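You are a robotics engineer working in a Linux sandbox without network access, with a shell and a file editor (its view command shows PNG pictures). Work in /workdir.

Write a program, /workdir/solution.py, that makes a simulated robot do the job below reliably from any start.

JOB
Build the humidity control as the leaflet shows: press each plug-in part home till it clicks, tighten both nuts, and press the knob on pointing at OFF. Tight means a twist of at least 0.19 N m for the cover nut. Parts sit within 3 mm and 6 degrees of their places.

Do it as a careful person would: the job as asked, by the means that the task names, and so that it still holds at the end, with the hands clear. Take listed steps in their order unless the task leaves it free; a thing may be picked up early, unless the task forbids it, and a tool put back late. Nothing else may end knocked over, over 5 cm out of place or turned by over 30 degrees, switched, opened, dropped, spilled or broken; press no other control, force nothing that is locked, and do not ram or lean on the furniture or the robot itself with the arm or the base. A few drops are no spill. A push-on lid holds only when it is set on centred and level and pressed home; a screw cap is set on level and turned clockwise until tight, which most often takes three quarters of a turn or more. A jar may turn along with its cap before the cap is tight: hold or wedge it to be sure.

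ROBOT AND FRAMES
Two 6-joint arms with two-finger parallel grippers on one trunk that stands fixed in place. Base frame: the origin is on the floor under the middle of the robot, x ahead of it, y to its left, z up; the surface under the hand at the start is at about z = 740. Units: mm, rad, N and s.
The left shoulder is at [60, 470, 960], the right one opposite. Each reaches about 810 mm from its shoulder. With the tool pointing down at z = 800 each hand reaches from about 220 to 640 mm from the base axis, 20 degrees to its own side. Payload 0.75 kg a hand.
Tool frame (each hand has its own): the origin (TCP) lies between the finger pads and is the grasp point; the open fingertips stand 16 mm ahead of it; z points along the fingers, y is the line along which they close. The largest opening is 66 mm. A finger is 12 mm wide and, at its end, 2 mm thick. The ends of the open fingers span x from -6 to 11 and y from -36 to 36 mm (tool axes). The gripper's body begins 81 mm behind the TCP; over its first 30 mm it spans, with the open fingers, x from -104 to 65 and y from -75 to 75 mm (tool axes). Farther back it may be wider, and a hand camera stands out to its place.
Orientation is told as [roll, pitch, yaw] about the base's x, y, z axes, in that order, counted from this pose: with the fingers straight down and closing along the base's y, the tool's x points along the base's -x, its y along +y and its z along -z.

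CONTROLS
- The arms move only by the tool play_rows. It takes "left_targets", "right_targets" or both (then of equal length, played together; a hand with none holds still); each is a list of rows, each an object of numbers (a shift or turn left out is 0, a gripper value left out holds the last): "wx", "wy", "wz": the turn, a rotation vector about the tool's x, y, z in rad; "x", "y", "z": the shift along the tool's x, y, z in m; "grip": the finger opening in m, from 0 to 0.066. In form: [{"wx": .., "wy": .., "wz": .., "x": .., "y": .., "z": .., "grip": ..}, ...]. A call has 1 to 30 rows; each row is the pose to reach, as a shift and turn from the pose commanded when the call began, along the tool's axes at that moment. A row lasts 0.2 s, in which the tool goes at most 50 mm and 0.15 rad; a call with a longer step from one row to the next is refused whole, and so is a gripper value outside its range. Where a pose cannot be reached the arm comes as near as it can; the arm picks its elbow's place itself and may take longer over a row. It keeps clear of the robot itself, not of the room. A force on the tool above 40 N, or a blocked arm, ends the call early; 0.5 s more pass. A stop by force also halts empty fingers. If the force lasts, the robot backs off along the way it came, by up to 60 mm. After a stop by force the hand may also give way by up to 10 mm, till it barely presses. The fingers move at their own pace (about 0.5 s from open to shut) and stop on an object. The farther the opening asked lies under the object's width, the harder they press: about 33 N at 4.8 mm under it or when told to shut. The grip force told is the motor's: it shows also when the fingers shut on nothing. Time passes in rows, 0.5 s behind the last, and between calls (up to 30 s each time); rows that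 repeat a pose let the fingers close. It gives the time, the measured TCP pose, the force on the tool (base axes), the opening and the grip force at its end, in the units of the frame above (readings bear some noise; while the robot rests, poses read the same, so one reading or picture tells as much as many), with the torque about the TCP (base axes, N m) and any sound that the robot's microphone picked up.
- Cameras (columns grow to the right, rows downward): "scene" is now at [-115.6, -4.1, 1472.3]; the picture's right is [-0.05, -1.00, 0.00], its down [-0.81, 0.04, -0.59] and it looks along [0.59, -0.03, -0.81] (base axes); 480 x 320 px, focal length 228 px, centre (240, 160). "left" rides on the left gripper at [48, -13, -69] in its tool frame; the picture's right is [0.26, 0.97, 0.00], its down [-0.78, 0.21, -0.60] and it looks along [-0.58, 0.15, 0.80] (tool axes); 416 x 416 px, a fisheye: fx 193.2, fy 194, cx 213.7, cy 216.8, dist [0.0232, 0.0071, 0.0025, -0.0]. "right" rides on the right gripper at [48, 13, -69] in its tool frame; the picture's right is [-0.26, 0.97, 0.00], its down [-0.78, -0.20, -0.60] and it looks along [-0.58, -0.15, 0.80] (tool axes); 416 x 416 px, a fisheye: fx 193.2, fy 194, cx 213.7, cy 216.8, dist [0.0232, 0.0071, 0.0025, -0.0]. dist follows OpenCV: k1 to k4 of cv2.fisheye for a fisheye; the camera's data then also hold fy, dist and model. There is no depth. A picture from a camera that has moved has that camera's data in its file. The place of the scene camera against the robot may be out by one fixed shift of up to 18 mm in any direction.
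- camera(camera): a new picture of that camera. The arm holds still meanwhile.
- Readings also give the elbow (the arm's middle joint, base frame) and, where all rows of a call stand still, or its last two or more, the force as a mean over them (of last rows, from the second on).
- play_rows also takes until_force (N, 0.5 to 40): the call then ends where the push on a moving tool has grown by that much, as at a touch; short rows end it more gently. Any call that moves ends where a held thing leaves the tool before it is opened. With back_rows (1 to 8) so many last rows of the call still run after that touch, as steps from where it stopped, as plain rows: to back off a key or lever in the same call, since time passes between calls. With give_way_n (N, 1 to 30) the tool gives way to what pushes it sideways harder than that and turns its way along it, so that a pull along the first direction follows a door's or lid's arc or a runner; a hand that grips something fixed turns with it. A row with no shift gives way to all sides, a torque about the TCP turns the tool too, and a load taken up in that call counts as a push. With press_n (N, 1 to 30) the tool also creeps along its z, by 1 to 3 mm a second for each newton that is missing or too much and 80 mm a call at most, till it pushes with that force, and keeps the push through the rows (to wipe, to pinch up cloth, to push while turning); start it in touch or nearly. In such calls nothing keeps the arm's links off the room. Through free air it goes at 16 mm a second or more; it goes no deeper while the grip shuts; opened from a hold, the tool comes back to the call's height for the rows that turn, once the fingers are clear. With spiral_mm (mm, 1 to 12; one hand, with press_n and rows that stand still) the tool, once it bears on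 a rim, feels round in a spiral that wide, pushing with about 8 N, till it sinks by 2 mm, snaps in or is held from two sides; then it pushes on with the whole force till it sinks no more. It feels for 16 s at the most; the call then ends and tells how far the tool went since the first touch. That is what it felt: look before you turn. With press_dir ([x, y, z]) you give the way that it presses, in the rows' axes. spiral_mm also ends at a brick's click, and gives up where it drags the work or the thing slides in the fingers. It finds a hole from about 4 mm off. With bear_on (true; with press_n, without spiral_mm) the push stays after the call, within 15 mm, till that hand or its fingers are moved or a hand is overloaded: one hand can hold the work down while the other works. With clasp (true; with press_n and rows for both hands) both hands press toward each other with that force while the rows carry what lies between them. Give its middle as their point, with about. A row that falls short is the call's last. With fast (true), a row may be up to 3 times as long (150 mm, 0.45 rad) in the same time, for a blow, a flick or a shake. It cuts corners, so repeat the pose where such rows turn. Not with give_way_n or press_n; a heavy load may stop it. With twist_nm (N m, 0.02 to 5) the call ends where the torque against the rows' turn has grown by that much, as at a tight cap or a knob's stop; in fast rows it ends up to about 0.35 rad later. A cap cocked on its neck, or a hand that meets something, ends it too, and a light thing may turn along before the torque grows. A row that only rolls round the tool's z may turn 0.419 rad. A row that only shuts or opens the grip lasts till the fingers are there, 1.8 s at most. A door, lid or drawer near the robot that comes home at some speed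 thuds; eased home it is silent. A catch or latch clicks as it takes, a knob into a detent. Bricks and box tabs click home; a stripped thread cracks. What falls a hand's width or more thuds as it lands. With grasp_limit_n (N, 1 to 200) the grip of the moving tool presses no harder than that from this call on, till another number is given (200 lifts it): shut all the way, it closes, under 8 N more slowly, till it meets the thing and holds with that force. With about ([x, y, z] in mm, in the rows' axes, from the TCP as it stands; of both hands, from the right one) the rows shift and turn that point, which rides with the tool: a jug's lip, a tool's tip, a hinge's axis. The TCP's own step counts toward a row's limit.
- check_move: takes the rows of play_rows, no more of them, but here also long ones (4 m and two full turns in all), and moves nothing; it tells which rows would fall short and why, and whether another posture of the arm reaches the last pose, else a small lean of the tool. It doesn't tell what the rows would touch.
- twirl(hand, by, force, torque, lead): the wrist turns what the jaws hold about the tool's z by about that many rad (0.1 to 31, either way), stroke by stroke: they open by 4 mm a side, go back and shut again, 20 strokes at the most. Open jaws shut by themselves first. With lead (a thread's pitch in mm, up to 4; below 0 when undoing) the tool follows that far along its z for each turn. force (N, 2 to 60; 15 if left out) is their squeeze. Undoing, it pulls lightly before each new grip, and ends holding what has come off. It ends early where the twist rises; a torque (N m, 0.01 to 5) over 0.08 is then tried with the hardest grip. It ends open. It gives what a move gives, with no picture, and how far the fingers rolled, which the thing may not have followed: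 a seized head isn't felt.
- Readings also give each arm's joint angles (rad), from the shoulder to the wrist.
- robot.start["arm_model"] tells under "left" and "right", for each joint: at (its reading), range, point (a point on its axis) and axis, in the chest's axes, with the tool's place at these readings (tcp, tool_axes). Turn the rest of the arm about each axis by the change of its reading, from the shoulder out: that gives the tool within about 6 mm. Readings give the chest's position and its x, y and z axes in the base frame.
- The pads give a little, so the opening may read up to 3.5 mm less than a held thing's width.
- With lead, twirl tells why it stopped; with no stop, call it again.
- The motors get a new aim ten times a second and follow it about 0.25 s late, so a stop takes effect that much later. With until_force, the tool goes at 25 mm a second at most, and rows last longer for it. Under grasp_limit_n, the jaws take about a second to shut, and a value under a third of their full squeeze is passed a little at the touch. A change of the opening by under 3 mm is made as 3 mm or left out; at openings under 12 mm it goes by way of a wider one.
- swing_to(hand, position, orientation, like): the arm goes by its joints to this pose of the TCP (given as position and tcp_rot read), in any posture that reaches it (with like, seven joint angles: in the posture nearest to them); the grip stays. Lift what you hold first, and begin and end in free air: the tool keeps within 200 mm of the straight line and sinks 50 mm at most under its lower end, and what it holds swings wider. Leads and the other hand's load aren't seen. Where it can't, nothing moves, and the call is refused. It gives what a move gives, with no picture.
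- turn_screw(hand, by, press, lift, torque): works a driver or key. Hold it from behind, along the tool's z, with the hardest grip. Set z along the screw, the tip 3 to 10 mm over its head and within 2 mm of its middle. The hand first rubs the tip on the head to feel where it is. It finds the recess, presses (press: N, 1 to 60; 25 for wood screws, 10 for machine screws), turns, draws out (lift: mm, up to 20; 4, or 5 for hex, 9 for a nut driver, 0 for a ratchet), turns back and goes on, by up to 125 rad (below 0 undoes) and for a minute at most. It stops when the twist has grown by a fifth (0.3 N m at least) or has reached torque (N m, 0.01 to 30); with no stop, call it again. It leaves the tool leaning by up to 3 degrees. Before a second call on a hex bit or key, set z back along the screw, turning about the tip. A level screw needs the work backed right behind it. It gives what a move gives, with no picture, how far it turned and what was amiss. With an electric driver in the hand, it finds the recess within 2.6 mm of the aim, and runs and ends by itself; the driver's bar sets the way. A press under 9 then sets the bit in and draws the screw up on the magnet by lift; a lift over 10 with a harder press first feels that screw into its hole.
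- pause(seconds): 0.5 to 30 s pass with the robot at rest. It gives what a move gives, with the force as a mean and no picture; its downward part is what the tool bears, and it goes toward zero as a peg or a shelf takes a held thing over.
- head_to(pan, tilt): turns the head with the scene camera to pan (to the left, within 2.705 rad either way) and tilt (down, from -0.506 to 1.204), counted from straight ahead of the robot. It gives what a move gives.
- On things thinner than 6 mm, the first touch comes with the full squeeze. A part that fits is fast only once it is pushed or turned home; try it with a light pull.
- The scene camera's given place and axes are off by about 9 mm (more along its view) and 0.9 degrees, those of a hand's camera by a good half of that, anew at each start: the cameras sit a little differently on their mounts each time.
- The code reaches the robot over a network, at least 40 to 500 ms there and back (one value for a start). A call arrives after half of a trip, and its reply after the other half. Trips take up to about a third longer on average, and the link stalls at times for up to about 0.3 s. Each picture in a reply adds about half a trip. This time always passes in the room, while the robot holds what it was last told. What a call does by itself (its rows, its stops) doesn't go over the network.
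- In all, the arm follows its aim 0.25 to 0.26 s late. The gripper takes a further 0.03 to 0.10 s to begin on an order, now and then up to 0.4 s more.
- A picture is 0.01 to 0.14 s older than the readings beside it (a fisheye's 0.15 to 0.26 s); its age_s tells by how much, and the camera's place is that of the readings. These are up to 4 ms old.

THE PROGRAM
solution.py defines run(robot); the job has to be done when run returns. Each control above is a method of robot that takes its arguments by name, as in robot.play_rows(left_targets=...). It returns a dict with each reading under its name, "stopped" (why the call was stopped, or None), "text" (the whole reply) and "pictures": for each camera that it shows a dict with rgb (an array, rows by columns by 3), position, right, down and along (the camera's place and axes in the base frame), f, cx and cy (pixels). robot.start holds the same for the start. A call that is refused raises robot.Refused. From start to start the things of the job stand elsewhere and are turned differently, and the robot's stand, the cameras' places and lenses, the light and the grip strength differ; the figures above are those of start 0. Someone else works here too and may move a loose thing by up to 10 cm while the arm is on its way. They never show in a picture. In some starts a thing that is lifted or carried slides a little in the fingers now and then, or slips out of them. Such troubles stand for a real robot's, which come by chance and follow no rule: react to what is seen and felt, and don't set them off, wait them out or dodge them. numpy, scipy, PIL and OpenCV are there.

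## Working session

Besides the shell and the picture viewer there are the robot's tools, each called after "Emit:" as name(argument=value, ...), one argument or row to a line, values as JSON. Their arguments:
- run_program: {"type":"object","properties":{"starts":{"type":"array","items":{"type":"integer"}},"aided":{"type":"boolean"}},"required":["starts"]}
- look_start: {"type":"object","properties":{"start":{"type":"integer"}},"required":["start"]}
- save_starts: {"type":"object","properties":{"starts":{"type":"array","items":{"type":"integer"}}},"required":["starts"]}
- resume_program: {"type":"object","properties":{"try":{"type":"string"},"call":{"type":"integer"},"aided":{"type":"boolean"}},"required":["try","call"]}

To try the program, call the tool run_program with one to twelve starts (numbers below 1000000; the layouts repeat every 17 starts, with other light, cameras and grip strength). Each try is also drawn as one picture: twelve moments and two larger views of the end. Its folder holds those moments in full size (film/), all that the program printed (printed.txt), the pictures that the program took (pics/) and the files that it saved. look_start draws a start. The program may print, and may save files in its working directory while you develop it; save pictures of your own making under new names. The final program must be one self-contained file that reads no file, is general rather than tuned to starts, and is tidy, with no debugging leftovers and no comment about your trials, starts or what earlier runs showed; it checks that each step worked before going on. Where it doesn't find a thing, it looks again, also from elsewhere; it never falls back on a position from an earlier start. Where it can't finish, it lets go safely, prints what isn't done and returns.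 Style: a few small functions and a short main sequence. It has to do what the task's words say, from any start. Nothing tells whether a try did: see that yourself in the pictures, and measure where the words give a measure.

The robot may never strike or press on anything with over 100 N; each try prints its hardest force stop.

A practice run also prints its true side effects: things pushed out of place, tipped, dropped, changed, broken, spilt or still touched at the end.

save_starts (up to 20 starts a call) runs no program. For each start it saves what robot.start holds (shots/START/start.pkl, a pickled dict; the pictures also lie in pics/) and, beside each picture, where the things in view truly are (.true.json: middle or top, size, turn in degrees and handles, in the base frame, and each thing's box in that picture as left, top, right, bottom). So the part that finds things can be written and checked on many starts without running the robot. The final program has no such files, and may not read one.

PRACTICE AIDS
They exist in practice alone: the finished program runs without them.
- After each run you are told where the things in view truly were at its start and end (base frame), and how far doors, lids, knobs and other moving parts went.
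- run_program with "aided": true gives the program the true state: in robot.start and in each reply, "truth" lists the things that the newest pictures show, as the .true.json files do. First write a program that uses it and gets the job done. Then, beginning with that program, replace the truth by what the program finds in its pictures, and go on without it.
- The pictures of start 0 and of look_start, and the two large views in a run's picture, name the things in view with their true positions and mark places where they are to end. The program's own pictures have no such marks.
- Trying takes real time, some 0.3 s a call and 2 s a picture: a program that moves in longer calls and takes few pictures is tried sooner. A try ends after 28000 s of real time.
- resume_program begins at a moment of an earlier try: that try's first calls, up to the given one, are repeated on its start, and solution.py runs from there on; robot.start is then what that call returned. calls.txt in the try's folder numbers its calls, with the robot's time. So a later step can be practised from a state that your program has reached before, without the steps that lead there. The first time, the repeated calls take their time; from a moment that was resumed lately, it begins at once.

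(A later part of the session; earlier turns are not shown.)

```bash
cd /workdir; cat src/i_bench.py; cat dev/h.py
```

```text
# ---------------------------------------------------------------- what is known of the work, and looking at it

PARKED = np.array([0, -0.57, 2.26, 0, 1.45, 0])
SURVEY = [(-100, 60, 0.3, 0.3), (-110, 200, -0.3, 0), (-110, 350, 0, 0.4), (-100, 330, 0.6, -0.2), (80, 360, 0.3, 0.3),
          (80, 150, 0.3, 0.2), (-60, 160, 0.2, -0.4)]  # where each hand looks, and its lean forward and inward


def find_kit(picture):
    """The kit board's rough pose in the robot's frame, from the head's picture."""
    view, step, level = View(picture), 5, 752
    x, y = np.mgrid[200:900:step, -750:750:step]
    rgb = view.colours(view.project(np.stack([x, y, np.full(x.shape, level)], -1)))
    warmth = (rgb[..., 0] - rgb[..., 2]) / (rgb.max(-1) + 10)
    wood = np.clip((warmth - 0.18) * 10, -1, 1) * (rgb.max(-1) > 70)
    u, v = np.mgrid[-230:231:step, -440:441:step]
    found = []
    for yaw in np.radians(np.arange(-12, 13, 2)):
        outside = np.maximum(np.abs(u * np.cos(yaw) + v * np.sin(yaw)) - BOARD_SIZE[0] / 2,
                             np.abs(v * np.cos(yaw) - u * np.sin(yaw)) - BOARD_SIZE[1] / 2)
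        rim = np.float32(-np.clip(outside / step, -1, 1) * np.clip(6 - np.abs(outside) / step, 0, 1))
        scores = cv2.filter2D(wood, -1, rim, borderType=cv2.BORDER_CONSTANT)
        found.append((scores.max(), x.flat[scores.argmax()], y.flat[scores.argmax()], yaw))
    _, x, y, yaw = max(found)
    return pose((x, y, level), turn(Z * yaw))


def in_frame(axes, information):
    both = np.kron(np.eye(2), axes)
    return both @ information @ both.T


class Bench:
    """The arms, the parts and what has been seen of them."""

    def __init__(self, robot):
        kit = find_kit(robot.start["pictures"]["scene"])
        self.robot, self.arms = robot, [Arm(robot, name, kit) for name in ("left", "right")]
        self.pcb, self.plug_ins, self.cover, self.nuts, self.knob = all_parts()
        self.case = Part("case", case_shape(), WHITE, (None, None, None), [(0, 0, 0)], 1, np.eye(4))
        self.case.pose, self.case.fitted, self.pcb.pose = pose(CASE_PLACE), True, pose(STAND_PLACE)
        self.pcb.information = spread(2, 1)
        self.parts = [self.case, self.pcb, *self.plug_ins, self.cover, *self.nuts, self.knob]
        for arm in self.arms:
            self.place_view(arm, robot.start["pictures"][arm.name], fingers=True)
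            with contextlib.suppress(Setback):
                arm.resume()

    def things(self, *without):
        """(shape, pose) pairs of the kit board, the table and the parts that lie about or are fitted."""
        without += tuple(arm.load for arm in self.arms)
        return [(KIT, np.eye(4)), (TABLE, np.eye(4))] + [
            (part.shape, part.pose) for part in self.parts if part.pose is not None and part not in without]

    def holder(self, part):
        return next((arm for arm in self.arms if arm.load is part), None)

    def relief(self, *without):
        return Relief(self.things(*without) + [(WALLS, np.eye(4))])

    def look(self, arm, fingers=False):
        return self.place_view(arm, self.robot.camera(camera=arm.name)["pictures"][arm.name], fingers)

    def place_view(self, arm, picture, fingers):
        """Work out from where a hand's picture was taken, and so where that hand truly is."""
        view = View(picture)
        arm.refine(view.camera @ inverse(arm.seat), 0.01)
        wedges, knuckles = finger_solids(arm.opening)
        if fingers:
            view.camera, view.riders = arm.model.mount, [(Shape(knuckles, 50), inverse(arm.model.mount))]
            fit = locate(view, [(Shape(wedges), np.eye(4))], [], spread(4, 0.4), 24, 6)
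            if fit.score > 0.45:
                arm.model.learn(np.full(6, np.nan), view.camera, fit.information)
        view.riders = [(Shape(wedges + knuckles, 50), inverse(arm.model.mount))]
        if arm.load:
            view.riders.append((arm.load.shape, inverse(arm.model.mount) @ arm.hold))
        fit, _ = self.match(arm, view, pushed=False)
        if fit.score < 0.55 and fit.count > 150:
            other_view = copy.copy(view)
            other, push = self.match(arm, other_view, pushed=True)
            if other.score > max(fit.score + 0.1, 0.52) and other.count > 150 and np.hypot(*push[:2]) > 2.5:
                fit, view = other, other_view
                for each in self.arms:
                    each.model.follow(push)
        view.placed = fit.score > 0.45 and fit.count > 150
        if view.placed and not (arm.load and not arm.load.small):
            arm.model.learn(arm.joints, view.camera, fit.information)
        arm.drift = view.camera @ inverse(arm.model.tool(arm.joints) @ arm.model.mount)
        return view

    def match(self, arm, view, pushed):
        """Place a view by the kit board and the large parts fixed on it; returns the fit, and the board's slide."""
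        expected, covariance = arm.model.expect(arm.joints, pushed)
        if arm.load and not arm.load.small:
            covariance = covariance + np.linalg.inv(spread(0.8, 0.2))
        marks = [part for part in (self.case, self.pcb, self.cover)
                 if part.pose is not None and part is not arm.load and (part.fitted or part is self.pcb)]
        kit, *others = self.things(*marks)
        mm, rad = np.sqrt(np.diag(covariance)).reshape(2, 3).max(1)
        view.camera, reach = expected, float(np.clip(500 * (mm / max(expected[2, 3], 80) + rad), 5, 32))
        group = [kit] + [(part.shape, part.pose) for part in marks]
        fit = locate(view, group, others, np.linalg.inv(covariance), reach, 1 + int(reach) // 3)
        return fit, difference(view.camera @ inverse(expected), np.eye(4))

    def refit(self, part, views, prior, reach=6):
        """Sharpen a part's pose from views; returns how well its edges were seen there."""
        spacing = 1.5 if part.small else 2.5
        fit = Fit(views, [(part.shape, part.pose)], self.things(part), prior, reach, part.centre, spacing)
        if fit.score > 0.45:
            part.pose = pointing(part, fit.pose, views) if part is self.knob else fit.pose
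            part.information = fit.information + prior
        return fit.score

    def confirm(self, part, view):
        """Sharpen a part's pose from a close view, which may also show that it lies the other way round."""
        prior = np.linalg.inv(np.linalg.inv(part.information) + np.linalg.inv(spread((2, 2, 0.2), (0.3, 0.3, 3))))
        other = None
        if part.small and not part.fitted and part is not self.knob:
            other = Fit([view], [(part.shape, part.flipped(part.pose))], self.things(part), prior, 12, part.centre, 1.5)
        score = self.refit(part, [view], prior, 12)
        if other and other.score > max(score + 0.06, 0.55):
            part.pose = other.pose
        elif score < 0.45:
            part.fitted = False
            raise Setback(f"the {part.name} is not where it was")

    def fit_hold(self, arm, view, hold, mm, degrees):
        prior = in_frame(arm.tool[:3, :3], spread((mm, 0.5, mm), (1, degrees, 1)))
        group = [(arm.load.shape, arm.tool @ hold)]
        return Fit([view], group, self.things(), prior, 4 * degrees, apply(arm.tool, PINCH), 2)

    def check_hold(self, arm):
        """Look how the hand holds its load, which may have slid or swung in the fingers."""
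        part, before = arm.load, arm.hold
        if arm.opening < (arm.width - 2.5 if part.small else 3):
            arm.load, part.pose = None, arm.tool @ arm.hold
            raise Setback(f"the {part.name} slipped out")
        view = self.look(arm)
        view.riders.pop()
        firm, fit = self.fit_hold(arm, view, arm.first_hold, 0.6, 1.5), self.fit_hold(arm, view, arm.first_hold, 3, 6)
        if max(firm.score, fit.score) < (0.4 if part.small else 0.55):
            holds = [twisted(before @ pose(-slide * Z), np.radians([0, 0, 0, 0, swing, 0]), PINCH)
                     for swing in range(-70, 71, 10) for slide in np.arange(0, part.size[2] - 12, 12)]
            swung = max((self.fit_hold(arm, view, hold, 3, 6) for hold in holds), key=lambda option: option.score)
            fit = swung if swung.score > 0.55 else fit
        fit = fit if fit.score > firm.score + 0.1 else firm
        if fit.score > 0.4:
            arm.hold = inverse(arm.tool) @ (pointing(part, fit.pose, [view]) if part is self.knob else fit.pose)
            arm.first_hold, arm.width = arm.first_hold if fit is firm else arm.hold, arm.opening
        part.pose = arm.tool @ arm.hold
        mm, degrees = distance(arm.hold, before)
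        if mm > 6 or degrees > 8 or (fit.score < 0.4 and not part.small):
            raise Setback(f"the {part.name} slid in the fingers")

    # -------- going places

    def outline(self, arm, tools):
        """The outermost points of the hand and its load."""
        load = [apply(arm.hold, arm.load.shape.corners)] if arm.load else []
        return apply(tools, np.vstack([arm.hand.hull] + load))

    def ascent(self, arm, tool, level):
        """Joint angles from a pose straight up till all of the hand is over that level, or as far as it reaches."""
        rise = max(level - self.outline(arm, tool)[:, 2].min(), 0)
        joints = arm.joints_for(shifted(tool, np.linspace(0, rise, 2 + int(rise / 25))[:, None] * Z))
        return list(joints[np.cumprod(np.r_[True, slack(joints[1:]) > -0.1]) > 0].clip(LOWEST - 0.1, HIGHEST))

    def crossing(self, arm, start, end):
        """Joint angles between two postures, with the arm raised and drawn in as far as it takes to clear the work."""
        joints = np.array([start] + arm.between(start, end, 30))
        for _ in range(60):
            outline = self.outline(arm, arm.model.tool(joints))
            joints[:, 1] -= 0.02 * (outline[..., 2].min(1) < SAFE_LEVEL - 10)
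            joints[:, 2] += 0.02 * ((outline[..., 0] - 0.2 * outline[..., 2]).max(1) > LEAFLET_FROM - 25)
        return list(joints)

    def travel(self, arm, tool, grip=None):
        """Go up, across and down to a pose; the fingers take the new opening on the way."""
        for other in self.arms:
            if other is not arm:
                self.park(other)
        if arm.load and not arm.load.small:
            relief = self.relief()
            start = shifted(arm.tool, relief.headroom(arm.load, arm.tool @ arm.hold) * Z)
            arm.settle(start, 2, 2, 3)
            route = level_crossing(arm, arm.load, arm.hold, start @ arm.hold, tool @ arm.hold, relief)
            if route is None:
                raise Setback(f"no way was found to carry the {arm.load.name}")
            for stretch in np.array_split(route, 5):
                arm.sweep(stretch, 18)
                self.check_hold(arm)
        else:
            up, down = self.ascent(arm, arm.tool, SAFE_LEVEL), self.ascent(arm, tool, SAFE_LEVEL)[::-1]
            if distance(arm.model.tool(up[-1]), arm.tool)[0] > 3:
                arm.sweep(up[1:], 25)
            arm.sweep(self.crossing(arm, up[-1], down[0]) + down[1:-1], 36, grip)
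        arm.drift = np.eye(4)
        arm.step(tool, 15)

    def is_parked(self, arm):
        return np.abs(arm.joints - PARKED).max() < 0.1

    def park(self, arm):
        if not self.is_parked(arm):
            up = self.ascent(arm, arm.tool, SAFE_LEVEL + 30)
            arm.sweep(up[1:] + self.crossing(arm, up[-1], PARKED))

    def viewpoint(self, arm, target, along, apart):
        """A cost and a tool pose from which the camera sees the target from about this direction and distance."""
        axes = leaning(np.arange(0, 360, 15), (0, 10, 20, 30, 40, 50))
        tools = pose(target - axes @ (arm.seat[:3, 3] + Z * apart), axes)
        costs = posture_cost(arm, tools, SAFE_LEVEL - 15) + 20 * (1 - axes[:, :, 2] @ unit(np.array(along)))
        costs += 0.2 * np.abs(arm.model.joints(tools) - arm.joints).max(1)
        costs[apply(tools, arm.hand.hull)[..., 0].max(1) > LEAFLET_FROM - 15] = np.inf
        return costs.min(), tools[costs.argmin()]

    def survey(self):
        """Views of the whole kit board, from which the arms also learn how they differ from their readings."""
        views = []
        for arm in self.arms:
            side = -arm.sign
            for k, (x, y, forward_lean, inward_lean) in enumerate(SURVEY):
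                _, tool = self.viewpoint(arm, np.array([x, side * y, 0]), (forward_lean, -side * inward_lean, -1), 240)
                self.travel(arm, tool, (66, 40, 66, 20)[k % 4])
                views.append(self.look(arm, fingers=k < 4))
        return [view for view in views if view.placed]

    # -------- finding parts

    def recognise(self, parts, views, last=None):
        """Give each of the parts the pose in which the views show it, if they do."""
        novelties = [Novelty(view, self.things(*parts)) for view in views]
        for part in parts:
            fits, part.pose = detect(part, novelties, self.things(part), last) if views else [], None
            if fits and fits[0].score > 0.5 and fits[0].merit > 0.65:
                part.pose, part.information = fits[0].pose, fits[0].information
            for novelty in novelties:
                novelty.maps.clear()
                if part.pose is not None:
                    novelty.claim(part)

    def find_all(self):
        """Survey the kit board and find every part that is not fitted."""
        views = self.survey()
        loose = [part for part in (self.knob, *self.plug_ins, *self.nuts) if not part.fitted]
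        for part in loose:
            part.pose = None
        if self.pcb.pose is not None and not self.pcb.fitted:
            self.refit(self.pcb, views, spread((2, 2, 0.1), (0.05, 0.05, 1)))
        for part in (self.pcb, self.cover):
            if part.pose is None:
                self.recognise([part], views)
        self.recognise(loose, views)

    def views_of(self, place, count):
        """Pictures of a place from different sides."""
        views = []
        for side in (0.45 * X, -0.25 * X + 0.45 * Y, -0.25 * X - 0.45 * Y)[:count]:
            options = [(*self.viewpoint(arm, place, side - Z, 215), arm) for arm in self.arms]
            _, tool, arm = min(options, key=lambda option: option[0] + 3 * self.is_parked(option[2]))
            self.travel(arm, tool, 66)
            views.append(self.look(arm))
        return [view for view in views if view.placed]

    def find(self, part, last):
        """Look for a part round its last pose, and then everywhere."""
        if last is not None:
            place = apply(last, part.middle).clip((-220, -450, 0), (150, 450, 60))
            self.recognise([part], self.views_of(place, 3), last)
        if part.pose is None:
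            self.find_all()
        if part.pose is None:
            raise Setback(f"the {part.name} is nowhere to be seen")
"experiment harness"
import sys; sys.path.insert(0,'/workdir/dev')
from n import *
import n as N, os
def tofile(): sys.stdout=open('log.txt','w',buffering=1)
class Tap:
    def __init__(s,robot,n0=0): s._r=robot; s.n=n0; s.start=robot.start; s.Refused=robot.Refused; s.log=[]; s.verbose=False
    def __getattr__(s,name):
        if name.startswith('_'): raise AttributeError(name)
        f=getattr(s._r,name)
        def g(*a,**k):
            try: r=f(*a,**k)
            except s.Refused as e: print('REFUSED',name,e); raise
            s.n+=1
            extra={a:b for a,b in r.items() if not a.startswith(('left_','right_','chest','head','stop','left joints','right joints')) and a not in('text','time','pictures','truth','taken')}
            if extra or r['stopped']: print(f'   #{s.n}',(r['stopped'] or '').replace('; the commanded pose is now the measured one','').replace('stopped in ',''),str(extra).replace('tool went since the first touch','went'),r.get('left_mean force') if 'left_targets' in k else r.get('right_mean force'))
            if 'truth' in r: s.truth=r['truth']
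            return r
        return g
    def __getstate__(s): return {}
def checkpoint(b,name,**more):
    pickle.dump((b,b.robot.n,more),open(f'ck_{name}.pkl','wb')); print('CK',name,'call',b.robot.n)
def restore(robot,path):
    b,n,more=pickle.load(open('/workdir/runs/'+path,'rb')); t=Tap(robot,n); b.robot=t
    for a in b.arms:
        m=a.model
        if m.prior.ndim==1: m.prior=np.diag(m.prior); m.first_values=np.zeros(18)
    for a in b.arms: a.robot=t; a.heard=""; a.hand=Hand(a.seat[:3,3]); a.force=np.zeros(3)
    pcb,pl,cover,nuts,knob=all_parts(); new={p.name:p for p in [pcb,*pl,cover,*nuts,knob]}
    for p in b.parts:
        if p.name in new: p.__dict__={**new[p.name].__dict__,**{k:v for k,v in p.__dict__.items() if k in('pose','information','fitted','misses')}}
    b.case.shape=case_shape()
    return b,more
def show(b,arm,tag='',goal=None):
    r=arm.reply; s=f"{tag} #{b.robot.n} t{r['time']:.0f} tcp{arm.tool[:3,3].round(1)} e{((arm.joints-arm.aim)*1e3).round().astype(int)} F{np.array(r[arm.name+'_contact_force']).round()} M{np.array(r[arm.name+'_wrist_torque']).round(2)} op{arm.opening}"
    if goal is not None: s+=f" err{(difference(arm.tool,goal)*[1,1,1,57.3,57.3,57.3]).round(1)}"
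    print(s)
def tw(a,b): return (difference(a,b)*[1,1,1,57.3,57.3,57.3]).round(2)
def snap(b,view,name,things=None):
    im=draw(view,things if things is not None else [(p.shape,p.pose) for p in b.parts if p.pose is not None],2,sp=4)
    cv2.imwrite(f'my_{name}.png',im[:,:,::-1])
def truth_poses(b,st,views):
    "rough poses from the saved truth, sharpened by fits"
    T=truth(st); names={'red fuse':'red fuse','purple fuse':'purple fuse','sensor':'humidity sensor','knob':'control knob','cover':'control cover'}
    for p in [b.cover]+b.plug_ins+b.nuts+[b.knob]:
        n=names.get(p.name) or ('plug-in relay' if 'relay' in p.name else 'cover nut' if 'nut' in p.name else p.name.replace('plug','terminal plug'))
        if not T.get(n): continue
        t=T[n].pop(0); c=np.array(t['centre'])-kit_of(st); best=[]
        vs=[v for v in views if v.shows(v.project(c[None]),20)[0] and v.cast([],v.project(c[None]))[3][0]<0]
        vs=sorted(vs,key=lambda v:np.linalg.norm(v.camera[:3,3]-c))[:4]
        for r in [X*np.radians(t['tilt']),Y*np.radians(t['tilt'])][:1+(t['tilt']>0)]:
            for a in range(0,360,90 if p.name!='knob' else 20):
                R=turn(Z*np.radians(t['yaw']+a))@turn(r); f=Fit(vs,[(p.shape,pose(c-R@p.middle,R))],b.things(p),spread(1,4),4,c); best.append((f.score,a,f.pose))
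        s,a,p.pose=max(best,key=lambda b:b[0]); print(p.name,round(s,2),len(vs),(p.centre-c).round(1),end='; ')
    print()

def trace(b):
    old=N.Arm.step
    def step(self,tool,*a,**k):
        q0=self.joints; way=self.way_to(tool); old(self,tool,*a,**k)
        print('    step way',(way*1e3).round().astype(int),'miss',((self.joints-q0-way)*1e3).round(1),'err',tw(self.tool,tool).round(1),'lead',((self.aim-self.joints)*1e3).round().astype(int))
    N.Arm.step=step

def zoom(b,view,name,part,half=35):
    th=[(part.shape,part.pose)]+[(p.shape,p.pose) for p in (b.pcb,) if p is not part]
    cv2.imwrite(f'my_{name}.png',overlay(view,th,part.centre,half if part.small else 130,400)[:,:,::-1])
def watch(b):
    "prints and snaps round the main actions"
    B=N.Bench; A=N.Arm
    ch,cf,pr,st,gr=B.check_hold,B.confirm,A.seek,A.settle,A.grip
    seen=[]; fh,rf=B.fit_hold,B.refit
    def fit_hold(s,arm,view,*a):
        f=fh(s,arm,view,*a); seen.append((view,f.score)); return f
    def refit(s,part,views,*a):
        r=rf(s,part,views,*a)
        for v in views: v.score=round(float(r),2)
        return r
    B.fit_hold,B.refit=fit_hold,refit
    def check_hold(s,arm):
        h0=arm.hold; p=arm.load; seen.clear()
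        try: ch(s,arm)
        finally:
            v=seen[0][0] if seen else None
            if v is not None: print(f' #{s.robot.n} hold',np.round([x[1] for x in seen[:2]],2),v.placed,tw(arm.hold,h0).round(1),'drift',tw(arm.tool,arm.model.tool(arm.joints)).round(1)[:3]); zoom(s,v,f'{s.robot.n:04}h',p)
    def confirm(s,part,view,*a,**k):
        p0=part.pose
        try: return cf(s,part,view,*a,**k)
        finally:
            if part.pose is not None: print(f' #{s.robot.n} confirm',part.name,getattr(view,'score',0),view.placed,tw(part.pose,p0).round(1)); zoom(s,view,f'{s.robot.n:04}c',part)
    def press(s,*a,**k):
        t0=s.tool; r=pr(s,*a,**k); print(f' #{s.robot.n} seek',a,k,'went',tw(s.tool,t0).round(1),'load at',(s.tool@s.hold)[:3,3].round(1) if s.load else ''); return r
    def settle(s,tool,*a,**k):
        n=s.robot.n; r=st(s,tool,*a,**k); print(f' #{s.robot.n} settled in',s.robot.n-n,tw(s.tool,tool).round(1)); return r
    def grip(s,*a,**k):
        t0=s.tool; r=gr(s,*a,**k); print(f' #{s.robot.n} grip',np.round(a,1),s.opening,'moved',tw(s.tool,t0).round(1)[:3]); return r
    pu=A.push
    def push(s,f,*a):
        t0=s.tool
        try: pu(s,f,*a)
        finally: print(f' #{s.robot.n} push',round(f),s.force.round(),'went',tw(s.tool,t0).round(1),'at',(s.tool@s.hold)[:3,3].round(1),'j4',(s.aim-s.joints)[3:5].round(3))
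    A.push=push
    pl,rc=N.plan,B.recognise
    def plan(arms,p,*a,**k):
        r=pl(arms,p,*a,**k)
        if r is None: print(f'#{b.robot.n} PLAN',p.name,'NONE',p.centre.round()); return r
        arm,g,o,to,ok=r; print(f'#{b.robot.n} PLAN',p.name,arm.name,'held' if arm.load else p.centre.round(),'tilts',tilt(p.pose@g).round(),tilt(to@g).round(),'pinch',apply(g,(3.7,0,13.5)).round(),g[:3,1].round(1),'cam up',(to@g)[2,0].round(1),'o',round(o),'sl',slack(arm.model.joints(to@g)).round(2),ok or to[:3,3].round()); return r
    def recognise(s,parts,views,*a):
        rc(s,parts,views,*a); print(f'#{s.robot.n} FOUND',len(views),'views',[(p.name,None if p.pose is None else p.centre.round().tolist()) for p in parts] if len(parts)<3 else [p.name for p in parts if p.pose is None])
    N.plan,B.recognise=plan,recognise
    B.check_hold,B.confirm,A.seek,A.settle,A.grip=check_hold,confirm,press,settle,grip

def survey_of(st):
    d=glob.glob(f'/workdir/runs/0[01][78]_start{st}/survey.pkl')[0]; V=[]
    for p in pickle.load(open(d,'rb')): v=View(p); v.riders=p['riders']; v.placed=True; V.append(v)
    b,_=restore(type('R',(),dict(start=None,Refused=Exception))(),d[len('/workdir/runs/'):].replace('survey.pkl','ck_survey.pkl'))
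    for p in b.parts[2:]: p.pose=None
    b.pcb.pose,b.case.pose=pose(STAND_PLACE),pose(CASE_PLACE)
    return b,V

def instrument(b):
    watch(b); ps,st,vf=N.persist,N.stroke,N.verify
    def persist(bench,part,move):
        r=ps(bench,part,move)
        if move is not N.make_reachable or part is bench.knob:
            print('TIME',round(max(a.reply['time'] for a in bench.arms)),end=' '); checkpoint(bench,'ready' if move is N.make_reachable else part.name.replace(' ','_'))
        return r
    def stroke(arm,path,**k):
        e=tw(arm.tool,arm.model.tool(path[0])); r=st(arm,path,**k); print(f' #{arm.robot.n} stroke from',e[:3].round(1),len(path),r); return r
    def verify(bench,part):
        try: return vf(bench,part)
        finally: print(f'#{bench.robot.n} VERIFY',part.name,tw(part.pose,part.seat).round(1))
    N.persist,N.stroke,N.verify=persist,stroke,verify
def full(robot):
    tofile(); B=N.Bench
    class Bench2:
        def __new__(c,r): N.Bench=B; b=B(r); instrument(b); return b
    N.Bench=Bench2; N.run(Tap(robot))
def carry_on(robot,path):
    tofile(); b,_=restore(robot,path); instrument(b); ps=N.persist; started=[]
    def persist(bench,part,move):
        if move is N.make_reachable: return True
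        name=path.split('ck_')[1][:-4]
        if name=='ready': started.append(1)
        if started: return ps(bench,part,move)
        if name==part.name.replace(' ','_'): started.append(1)
        return True
    B=N.Bench
    def once(r): N.Bench=B; return b
    N.persist=persist; N.Bench=once; N.run(robot)
_instrument=instrument
def instrument(b):
    _instrument(b); pl=N.pointer_light
    def pointer_light(at,views):
        r=pl(at,views)
        if r[1] and len(views)==1: print(f' #{b.robot.n} pointer {r[1]:.2f}')
        return r
    N.pointer_light=pointer_light

_instrument2=instrument
def instrument(b):
    _instrument2(b); mt,fo,po=N.Bench.match,N.Calibration.follow,N.Arm.pull_out
    def match(s,arm,view,pushed):
        t=time.process_time(); f,push=mt(s,arm,view,pushed); print(f' #{s.robot.n} match{"2" if pushed else ""} {f.score:.2f} {f.count}',*([(push*[1,1,1,57,57,57]).round(1),f'{time.process_time()-t:.1f}s'] if pushed else [])); return f,push
    def follow(s,push):
        if s.sign>0: print(f'#{b.robot.n} FOLLOW',(push*[1,1,1,57,57,57]).round(1))
        fo(s,push)
    def pull_out(s):
        n,t0=s.robot.n,s.tool; r=po(s); print(f' #{s.robot.n} pull_out',r,s.robot.n-n,tw(s.tool,t0).round(1)); return r
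    N.Bench.match,N.Calibration.follow,N.Arm.pull_out=match,follow,pull_out
```

```bash
cd /workdir; ls runs | tail -30; ls runs/067_start860 | head -20; cat runs/067_start860/printed.txt | head -30; ls runs/064_*/ck_* | head -30; cat dev/n.py; cat dev/x34.py | head -60
```

```text
060_start713
061_start713
062_start713
063_start701
064_start708
064_start713
064_start720
064_start722
064_start723
064_start725
064_start727
064_start728
064_start729
064_start732
064_start733
064_start736
065_start732
066_start727
067_start850
067_start852
067_start854
067_start855
067_start857
067_start858
067_start860
067_start861
067_start863
067_start864
067_start865
067_start866
calls.txt
film
film.png
pics
printed.txt
solution.py
circuit board: done
red fuse: done
purple fuse: done
sensor: done
first relay: done
second relay: done
green plug: done
orange plug: done
blue plug: the blue plug slid in the fingers
blue plug: the right arm was stopped: stopped in row 2 (right hand): the held thing left the tool; the commanded pose is now the measured one
blue plug: the blue plug is not where it was
Not done: blue plug, grey plug, cover, left nut, right nut, knob
runs/064_start708/ck_blue_plug.pkl
runs/064_start708/ck_circuit_board.pkl
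runs/064_start708/ck_cover.pkl
runs/064_start708/ck_first_relay.pkl
runs/064_start708/ck_green_plug.pkl
runs/064_start708/ck_grey_plug.pkl
runs/064_start708/ck_knob.pkl
runs/064_start708/ck_left_nut.pkl
runs/064_start708/ck_orange_plug.pkl
runs/064_start708/ck_purple_fuse.pkl
runs/064_start708/ck_ready.pkl
runs/064_start708/ck_red_fuse.pkl
runs/064_start708/ck_right_nut.pkl
runs/064_start708/ck_second_relay.pkl
runs/064_start708/ck_sensor.pkl
runs/064_start708/ck_tight_left.pkl
runs/064_start708/ck_tight_right.pkl
runs/064_start713/ck_blue_plug.pkl
runs/064_start713/ck_circuit_board.pkl
runs/064_start713/ck_cover.pkl
runs/064_start713/ck_first_relay.pkl
runs/064_start713/ck_green_plug.pkl
runs/064_start713/ck_grey_plug.pkl
runs/064_start713/ck_knob.pkl
runs/064_start713/ck_left_nut.pkl
runs/064_start713/ck_orange_plug.pkl
runs/064_start713/ck_purple_fuse.pkl
runs/064_start713/ck_ready.pkl
runs/064_start713/ck_red_fuse.pkl
runs/064_start713/ck_right_nut.pkl
"final-style code plus dev helpers"
import glob,pickle,json,time
for f in sorted(glob.glob('/workdir/src/[a-y]_*.py')): exec(compile(open(f).read(),f,'exec'))
from u import load_pic,save,grid,label,bright
import u
np.set_printoptions(precision=2,suppress=True,linewidth=170)
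def truth(st):
    T={}
    for c in['scene','left','right']:
        for t in json.load(open(f'/workdir/shots/{st%17}/pics/000_{c}.true.json'))['things']:
            if not any(t['centre']==o['centre'] for o in T.get(t['name'],[])): T.setdefault(t['name'],[]).append(t)
    return T
def kit_of(st): return np.array([*truth(st)['control kit board'][0]['centre'][:2],752])
def as_pic(v):
    return dict(rgb=v.rgb.astype(np.uint8),position=v.camera[:3,3],right=v.camera[:3,0],down=v.camera[:3,1],along=v.camera[:3,2],f=v.focal[0],fy=v.focal[1],cx=v.centre[0],cy=v.centre[1],dist=v.dist,model='fisheye' if v.dist is not None else None)
def draw(view,things,s=2,others=[],sp=3):
    im=np.ascontiguousarray(cv2.resize(view.rgb,None,fx=s,fy=s,interpolation=cv2.INTER_CUBIC).clip(0,255).astype(np.uint8))
    for sh,at in things:
        i,px,ac,st,ew=visible_edges(view,sh,at,[t for t in things+others if t[1] is not at],sp)
        for p in px: cv2.circle(im,tuple(np.round(((p+.5)*s-.5)*8).astype(int)),6,(255,0,255),-1,cv2.LINE_AA,3)
    return im
def overlay(v,things,c,half,n=260):
    w=View(u.virt(as_pic(v),c,half,n)); im=np.ascontiguousarray(w.rgb.clip(0,255).astype(np.uint8))
    for s,at in things:
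        i,px,ac,st,ew=visible_edges(v,s,at,[],1.2)
        for p in w.project(apply(at,s.points[i])): cv2.circle(im,tuple(np.round(np.clip(p,-99,999)*8).astype(int)),5,(255,0,255),-1,cv2.LINE_AA,3)
    return im
STARTS=list(range(17))+[17,20,34,1000]
"aided: the last strokes against the nut's true angle, then the net twist at which it moves again"
from h import *
import h
N.stroke=None
from x31 import true_nut,mz
def probe(b,nut):
    nut.pose=nut.seat; arm,arc=best_stroke(b,nut); b.travel(arm,lifted(arc[0],25),STROKE_OPENING); b.look(arm)
    arm.step(lifted(arc[0],8)); arm.step(arc[0]); arm.settle(arc[0],1.0,4)
    path=arm.joints_for(nut.pose@pose(axes=about(-Z,np.radians(np.arange(0,36,1.5))))@inverse(nut.pose)@arc[0])
    y00=true_nut(b.robot,arm)[0]; aims=grip_nut(arm,path); y0=true_nut(b.robot,arm)[0]; out=[]
    with contextlib.suppress(Setback):
        for aim in aims[1:]:
            arm.play([aim]*2); adv=(y00-true_nut(b.robot,arm)[0]+180)%360-180; out.append((adv,arm.twist))
            if adv>=4 or arm.twist<max(m for a,m in out)-.25: break
    release_nut(arm); arm.settle(arc[0],1.0,4); start=arm.aim.copy(); free=[]
    for q in path[1:max(len(out),8)+1]: arm.play([np.minimum(start+q-path[0],HIGHEST-.002)]*2); free.append(arm.twist)
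    held=max([m for a,m in out if a<=1],default=0); moving=[m for a,m in out if 2<=a<=4]
    print(f'PROBE {nut.name} {arm.name} tilt {tilt(arc[0]):.0f} left at {y00} shut {y0} held {held} moving {np.round(moving,2)} free {np.mean(free[2:]):.2f}')
    withdraw(arm,2)
_i=h.instrument
def instrument(b):
    _i(b); rd,pt,tg=N.run_down,N.pull_tight,N.tighten
    def run_down(arm,path):
        r=rd(arm,path)
        if r: print('NUT snug at',true_nut(b.robot,arm))
        return r
    def pull_tight(arm,path,needed):
        seen=[]; pl=arm.play
        def play(*a,**k): pl(*a,**k); seen.append(arm.twist)
        arm.play=play
        try: r=pt(arm,path,needed)
        finally: del arm.play
        print(f'NUT pull need {needed:.2f} peak {r} to',true_nut(b.robot,arm),*seen[1:-1]); return r
    def tighten(bench,nut):
        tg(bench,nut); checkpoint(bench,'tight_'+nut.name.split()[0])
        try: probe(bench,nut)
        except Setback as e: print('PROBE failed',e); recover(bench)
        nut.pose,nut.fitted=nut.seat,True
    N.run_down,N.pull_tight,N.tighten=run_down,pull_tight,tighten
def run(robot):
    h.instrument=instrument; full(robot)
```

```bash
cd /workdir; cat src/d_kinematics.py src/e_arm.py; sed -n 1,50p src/b_models.py
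```

```text
# ---------------------------------------------------------------- an arm's joints, and how it differs from its readings

UPPER_ARM, FOREARM, HAND, ELBOW_SET = 305.8, 300.0, 199.7, 0.1963
LOWEST = np.array([-3.054, -1.815, 0.36, -3.054, 0.2, -3.054])
HIGHEST = np.array([3.054, 1.2217, 3.107, 3.054, 2.199, 3.054])
STIFFNESS, WRIST_FRICTION = np.array([100, 250, 290, 80, 80, 10]), 0.1
SLIDES, PUSH_DOUBT = np.eye(18, 6) * (1, 1, 0, 0, 0, 1), np.linalg.inv(spread(8, 1))


def about(axis, angles):
    angles = np.asarray(angles)
    return turn(np.outer(angles, axis)).reshape(*angles.shape, 3, 3)


def forward(sign, joints):
    """Tool poses in the robot's frame for rows of joint angles; sign is 1 for the right arm, -1 for the left."""
    waist, shoulder, elbow, forearm, wrist, roll = np.moveaxis(joints, -1, 0)
    swung = about(Z, sign * waist)
    upper, lower = swung @ about(Y, shoulder + ELBOW_SET), swung @ about(Y, shoulder + elbow)
    axes = lower @ about(Z, sign * forearm) @ about(Y, wrist) @ about(Z, sign * roll)
    reach = UPPER_ARM * upper[..., 2] + FOREARM * lower[..., 2] + HAND * axes[..., 2]
    return pose(reach + (60, -470 * sign, 960), axes)


def backward(sign, tools):
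    """Joint angles for tool poses in the robot's frame; out of reach, the elbow's angle is out of its range."""
    axes = tools[..., :3, :3]
    x, y, z = np.moveaxis(tools[..., :3, 3] - HAND * axes[..., 2] - (60, -470 * sign, 960), -1, 0)
    span = np.sqrt(x * x + y * y + z * z)
    waist = np.arctan2(y, x)
    lift = np.arccos(np.clip((UPPER_ARM ** 2 + span ** 2 - FOREARM ** 2) / (2 * UPPER_ARM * span), -1, 1))
    bend = np.arccos(np.clip((span ** 2 - UPPER_ARM ** 2 - FOREARM ** 2) / (2 * UPPER_ARM * FOREARM), -1, 1))
    upper = np.arctan2(np.hypot(x, y), z) - lift
    cos, sin = np.cos(waist)[..., None], np.sin(waist)[..., None]
    out, side = cos * axes[..., 0, :] + sin * axes[..., 1, :], cos * axes[..., 1, :] - sin * axes[..., 0, :]
    cos, sin = np.cos(upper + bend)[..., None], np.sin(upper + bend)[..., None]
    below, along = cos * out - sin * axes[..., 2, :], sin * out + cos * axes[..., 2, :]
    return np.stack([sign * waist, upper - ELBOW_SET, bend + ELBOW_SET, sign * np.arctan2(side[..., 2], below[..., 2]),
                     np.arccos(np.clip(along[..., 2], -1, 1)), sign * np.arctan2(along[..., 1], -along[..., 0])], -1)


def jacobian(sign, joints):
    return difference(forward(sign, joints + 1e-5 * np.eye(6)), forward(sign, joints)).T / 1e-5


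def slack(joints):
    """How far the joint nearest to an end of its range is from that end."""
    return np.minimum(joints - LOWEST, HIGHEST - joints).min(-1)


class Calibration:
    """An arm's true place against the kit board, its joint offsets and its camera's seat, learnt from pictures."""

    def __init__(self, sign, base, mount):
        self.sign, self.given_base, self.given_mount = sign, base, mount
        doubts = [25, 25, 8, 0.01, 0.01, 0.03, 0.01, 0.01, 0.015, 0.06, 0.04, 0.06, 5, 5, 5, 0.007, 0.007, 0.007]
        self._begin(np.zeros(18), np.diag(doubts) ** 2)

    def _begin(self, values, covariance):
        self.values, self.covariance, self.sightings = values, covariance, []
        self.first_values, self.prior = values, np.linalg.inv(covariance)
        self.base, self.offsets, self.mount = self._unpack(values)

    def follow(self, push):
        """Go on from what has been learnt, after the kit board has slid by about that twist."""
        self._begin(self.values + SLIDES @ push, self.covariance + SLIDES @ PUSH_DOUBT @ SLIDES.T / 9)

    def _unpack(self, values):
        return twisted(self.given_base, values[:6], np.zeros(3)), values[6:12], twisted(self.given_mount, values[12:])

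    def tool(self, joints):
        return self.base @ forward(self.sign, joints + self.offsets)

    def joints(self, tools):
        return backward(self.sign, inverse(self.base) @ tools) - self.offsets

    def _cameras(self, values, joints):
        """Camera poses: against the kit board for a row of joint angles, against the fingers for a row of NaN."""
        base, offsets, mount = self._unpack(values)
        tools = base @ forward(self.sign, np.nan_to_num(joints) + offsets)
        return np.where(np.isnan(joints[:, :1, None]), mount, tools @ mount)

    def _linear(self, joints):
        cameras = self._cameras(self.values, joints)
        nudged = [difference(self._cameras(self.values + 1e-5 * step, joints), cameras) for step in np.eye(18)]
        return cameras, np.stack(nudged, -1) / 1e-5

    def expect(self, joints, pushed):
        """The camera's pose at these joint angles and its covariance, which is wider if the kit board was pushed."""
        [camera], [slopes] = self._linear(joints[None])
        covariance = self.covariance + pushed * SLIDES @ PUSH_DOUBT @ SLIDES.T
        return camera, slopes @ covariance @ slopes.T + np.linalg.inv(spread(0.5, 0.12))

    def learn(self, joints, camera, information):
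        trust = np.linalg.inv(np.linalg.inv(information + spread(100, 30)) + np.linalg.inv(spread(0.4, 0.1)))
        self.sightings.append((joints, camera, trust))
        joints, seen, trust = map(np.array, zip(*self.sightings))
        for first in (True, False, False):
            cameras, slopes = self._linear(joints)
            misses = difference(seen, cameras)
            weights = 1 / (1 + np.einsum("ni,nij,nj->n", misses, trust, misses) / 20)
            weights[-1] = 1 if first else weights[-1]
            pulls = weights[:, None, None] * slopes.transpose(0, 2, 1) @ trust
            self.covariance = np.linalg.inv((pulls @ slopes).sum(0) + self.prior)
            pull = np.einsum("nki,ni->k", pulls, misses) - self.prior @ (self.values - self.first_values)
            self.values = self.values + self.covariance @ pull
        self.base, self.offsets, self.mount = self._unpack(self.values)


# ---------------------------------------------------------------- moving an arm

class Setback(Exception):
    """A step did not go as planned."""


class Arm:
    """One arm. Its joints are soft and stick, so each is aimed past its goal."""

    def __init__(self, robot, name, kit):
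        self.robot, self.name, self.sign = robot, name, 1 if name == "right" else -1
        self.heard = ""
        self.read(robot.start)
        self.seat = inverse(forward(self.sign, self.joints)) @ View(robot.start["pictures"][name]).camera
        self.model = Calibration(self.sign, inverse(kit), self.seat)
        self.hand, self.drift = Hand(self.seat[:3, 3]), np.eye(4)
        self.aim = self.joints
        self.load = self.hold = self.first_hold = self.width = None

    @property
    def tool(self):
        return self.drift @ self.model.tool(self.joints)

    @property
    def shoulder(self):
        return apply(self.model.base, (60, -470 * self.sign, 960))

    def joints_for(self, tools):
        return self.model.joints(inverse(self.drift) @ tools)

    def read(self, reply):
        self.reply, self.opening = reply, reply[self.name + "_opening"]
        self.heard += reply.get("heard", "")
        self.force = np.array(reply.get(self.name + "_mean force", reply[self.name + "_contact_force"]))
        self.twist = reply[self.name + "_wrist_torque"][2]
        self.joints = np.delete(reply[self.name + "_joint angles"], 2)
        axes = Rotation.from_euler("xyz", reply[self.name + "_tcp_rot"]).as_matrix() * (-1, 1, -1)
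        self.refine(pose(reply[self.name + "_position"], axes), 0.0005)

    def order(self, control, **arguments):
        try:
            self.read(control(**arguments))
        except self.robot.Refused as refusal:
            raise Setback(f"the {self.name} arm refused: {refusal}") from None

    def refine(self, tool, joint_error):
        """Sharpen the coarse joint readings with the reading of the tool's pose."""
        slopes = jacobian(self.sign, self.joints)
        pulls = slopes.T @ spread(0.1, 0.07)
        miss = difference(tool, forward(self.sign, self.joints))
        self.joints = self.joints + np.linalg.solve(pulls @ slopes + np.eye(6) / joint_error ** 2, pulls @ miss)

    def play(self, aims, grips=None, **options):
        """Play rows of aimed joint angles, each with a finger opening if grips are given."""
        for first in range(0, len(aims), 30):
            batch = np.array(aims[first:first + 30])
            steps = inverse(forward(self.sign, self.aim)) @ forward(self.sign, batch)
            table = np.c_[steps[:, :3, 3] / 1000, turn_vector(steps[:, :3, :3])]
            if grips is not None:
                table = np.c_[table, np.clip(np.broadcast_to(grips, len(aims))[first:first + 30], 0, 66) / 1000]
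            rows = [dict(zip(("x", "y", "z", "wx", "wy", "wz", "grip"), row)) for row in table.tolist()]
            self.order(self.robot.play_rows, **{self.name + "_targets": rows}, **options)
            self.aim = batch[-1]
            if self.reply["stopped"]:
                self.aim = self.joints
                raise Setback(f"the {self.name} arm was stopped: {self.reply['stopped']}")
            if "out of reach" in self.reply["text"]:
                self.resume()
                raise Setback(f"the {self.name} arm fell short")

    def between(self, start, end, pace):
        """Joint angles up to the end, so that the tool goes at most pace mm, or 1/300 of that in rad, a row."""
        tools = forward(self.sign, np.linspace(start, end, 21))
        mm, degrees = distance(tools[1:], tools[:-1])
        count = int(np.ceil(20 * max(mm.max(), 300 * np.radians(degrees.max()), 1e-6) / pace))
        return list(np.linspace(start, end, count + 1)[1:])

    def strain(self, joints, force):
        """How far the joints give when the load is pushed straight down with that force."""
        slopes = jacobian(self.sign, joints)
        lever = forward(self.sign, joints)[:3, :3] @ self.hold[:3, 3]
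        return -force * (slopes[2] + np.cross(lever, Z) @ slopes[3:]) / 1000 / STIFFNESS

    def leads(self, joints):
        """How far the aim has to lie ahead of each joint, at the least, to move it backward and forward."""
        out = np.hypot(*(forward(self.sign, joints)[:2, 3] - (60, -470 * self.sign))) / 700
        friction = np.array([[-3, -36 * out, -11, -3, -6, -3], [2, -10 * out, -4, 2, 0, 2]]) / 1000
        return friction + (self.strain(joints, -self.load.weight) if self.load else 0)

    def sweep(self, route, pace=36, grip=None, **options):
        """Go briskly through a list of joint angles."""
        aims = [self.aim] + [np.minimum(joints + self.leads(joints).mean(0), HIGHEST - 0.002) for joints in route]
        self.play([row for a, b in zip(aims, aims[1:]) for row in self.between(a, b, pace)], grip, **options)

    def resume(self):
        """Aim the arm at where it is, by its joints, so that its aim is known exactly again."""
        aim = np.minimum(self.joints + self.leads(self.joints).mean(0), HIGHEST - 0.002)
        tool = forward(self.sign, aim)
        angles = Rotation.from_matrix(tool[:3, :3] * (-1, 1, -1)).as_euler("xyz")
        self.order(self.robot.swing_to, hand=self.name, position=tool[:3, 3].tolist(), orientation=angles.tolist(),
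                   like=np.insert(aim, 2, 0).tolist())
        self.aim = aim

    def way_to(self, tool):
        """The joint motion toward a pose nearby; small errors are left to the joints that stick least."""
        size = np.abs(difference(tool, self.tool) * (1, 1, 1, 200, 200, 200)).max()
        damping, way = np.diag(((0.002 + 0.003 * size) * np.array([1, 1, 0.7, 2, 2, 2])) ** -2), np.zeros(6)
        base_axes = np.kron(np.eye(2), self.model.base[:3, :3])
        for _ in range(3):
            slopes = base_axes @ jacobian(self.sign, self.joints + way + self.model.offsets)
            pulls = slopes.T @ spread((0.25, 0.25, 0.6), 0.4)
            miss = difference(tool, self.drift @ self.model.tool(self.joints + way))
            way = way + np.linalg.solve(pulls @ slopes + damping, pulls @ miss - damping @ way)
        return way

    def step(self, tool, pace=4, grip=None):
        """Go slowly to a pose nearby."""
        way, lead = self.way_to(tool), self.aim - self.joints
        if slack(self.joints + way) < -0.1:
            raise Setback(f"the {self.name} arm cannot reach there")
        behind, ahead = self.leads(self.joints)
        lead = np.select([way < -0.001, way > 0.001], [np.minimum(lead, behind), np.maximum(lead, ahead)], lead)
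        aims = np.minimum(self.between(self.joints + lead, self.joints + way + lead, pace), HIGHEST - 0.002)
        self.play(self.between(self.aim, aims[0], 30) + list(aims[1:]), grip)

    def settle(self, tool, within=1.0, tries=4, leeway=1):
        """Step to a pose till it is within so many mm and degrees, and in height within leeway times as many mm.
        Returns whether it came close."""
        for steps in range(tries + 3):
            miss = difference(tool, self.tool) * (1, 1, 1 / leeway, 57, 57, 57)
            error = np.linalg.norm(miss.reshape(2, 3), axis=1).max() / within
            blocked = steps and miss[2] < 0 and self.force[2] > 14
            if error < (1 if steps < tries else 2.5) or blocked or steps == tries + 2:
                return error < 2.5
            self.step(tool)

    def push(self, force, tool=None):
        """Push the load straight down with that force, from where it is or from a pose of the tool nearby."""
        way = self.strain(self.joints, force) + (0 if tool is None else self.way_to(tool))
        leads = self.leads(self.joints)
        lead = np.select([way < -0.005, way > 0.005], leads, leads.mean(0))
        aim = np.minimum(self.joints + way + lead, HIGHEST - 0.002)
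        self.play(self.between(self.aim, aim, 4 if 0 < force < 5 else 10) + [aim] * 4)

    def pull_out(self):
        """Lift the load by the depth of a pocket, giving way sideways where it binds. Returns whether it came up."""
        clear = self.tool[2, 3] + FOOT + 1
        for _ in range(6):
            level = self.tool[2, 3]
            self.step(shifted(self.tool, 4.5 * Z))
            for _ in range(3):
                if self.tool[2, 3] < level + 2 and np.hypot(*self.force[:2]) > 5:
                    relief = 0.5 * self.force[:2] @ jacobian(self.sign, self.joints)[:2] / 1000 / STIFFNESS
                    self.play([np.minimum(self.aim + relief, HIGHEST - 0.002)] * 3)
            if self.tool[2, 3] > clear:
                return True
        return False

    def seek(self, width):
        """Bear down lightly and feel round for a hole."""
        down = -forward(self.sign, self.aim)[2, :3]
        with contextlib.suppress(Setback):
            self.play([self.aim] * 3, press_n=8, press_dir=down.tolist(), spiral_mm=width)
        self.resume()

    def grip(self, opening, force=200):
        self.play([self.aim] * 2, opening, grasp_limit_n=force)


# ---------------------------------------------------------------- the kit and the gripper, as measured
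# The working frame has its origin on top of the kit board's middle, x away from the robot and y to the left.
# Every part has its origin at the middle of its underside, and these same axes once it is fitted.

WOOD, POCKET, TABLE_GREY, BOARD_GREEN = (190, 160, 113), (164, 124, 85), (140, 149, 148), (44, 92, 58)
WHITE, BLACK, SLOT, NAVY, SLATE = (220, 214, 200), (54, 52, 48), (65, 65, 62), (63, 72, 77), (72, 81, 86)
STEEL, BRASS, YELLOW = (140, 136, 132), (175, 138, 58), (228, 190, 52)
RED, PURPLE, GREEN, ORANGE = (205, 62, 54), (135, 84, 162), (80, 170, 98), (236, 134, 61)
BLUE, GREY = (62, 113, 184), (168, 171, 174)
BACKDROP = np.array([170.0, 160.0, 135.0])
LENS_CIRCLE = 222

TABLE_TOP, BOARD_SIZE, LEAFLET_FROM, WALL_HEIGHT = -12, (320, 760), 215, 400
CASE_PLACE, STAND_PLACE, PCB_LEVEL, COVER_LEVEL = (45, 0, 0), (70, 255, 8), 12, 7.5
STUDS, STUD_TOP, SOCKET_FLOOR, COVER_TOP, KNOB_LEVEL = (86, -86), 71, 3.6, 52, 64.5
SHAFT_DEPTH, THREAD, TIGHT, STROKE_OPENING = 10, 4, 0.21, 37
KNOB_HEIGHT, FOOT, FINGERTIP, PINCH = 19.8, 6, 15, np.array([3.7, 0, 13.5])

FUSE, SENSOR, RELAY, PLUG = (9, 22, 24), (14, 26, 32), (28, 22, 35), (13, 28, 26)
PLUG_INS = [("red fuse", FUSE, RED, (-2, 30)), ("purple fuse", FUSE, PURPLE, (-2, 60)),
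            ("sensor", SENSOR, WHITE, (-4, -48)),
            ("first relay", RELAY, YELLOW, (36, -5)), ("second relay", RELAY, YELLOW, (36, -52)),
            ("green plug", PLUG, GREEN, (-43, 60)), ("orange plug", PLUG, ORANGE, (-43, 20)),
            ("blue plug", PLUG, BLUE, (-43, -20)), ("grey plug", PLUG, GREY, (-43, -60))]
POCKETS = [(325, RELAY), (265, RELAY), (195, FUSE), (145, FUSE), (80, SENSOR),
           (-80, PLUG), (-140, PLUG), (-200, PLUG), (-260, PLUG)]


def kit_shape():
    solids = [block(0, 0, *BOARD_SIZE, (TABLE_TOP, 0), WOOD), block(-148.8, 0, 12.5, 120, (0, 0.1), WHITE)]
    for y, (depth, width, _) in POCKETS:
        solids += frame(-95, y, depth - 2.3, width - 2.3, 5.2, (0, 6), POCKET)
    for side in (-1, 1):
        solids.append(block(STAND_PLACE[0], STAND_PLACE[1] + side * 60, 130, 8, (0, STAND_PLACE[2]), POCKET))
        solids.append(block(CASE_PLACE[0], side * 106.3, 39.5, 11.8, (0, 5.5), NAVY))
        solids += [block(CASE_PLACE[0] + end * 71.4, side * 74.5, 11.8, 27.5, (0, 5.5), NAVY) for end in (-1, 1)]
    return Shape(solids)


def case_shape():
    solids = [block(0, 0, 129, 199, (0, 4), WHITE)] + frame(0, 0, 123.5, 193, 3.5, (0, 17.3), WHITE)
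    for y in STUDS:
        solids += [disc(0, y, 4.2, (4, 54), BRASS), disc(0, y, 3.1, (54, STUD_TOP), BRASS)]
    return Shape(solids + [disc(x, y, 5, (4, PCB_LEVEL), WHITE) for x in (-48, 48) for y in (-80, 0, 80)])


def pcb_shape():
    solids = [block(0, 0, 120, 190, (0, 1.5), BOARD_GREEN), block(37, 52, 29, 35, (1.5, 29), NAVY),
```

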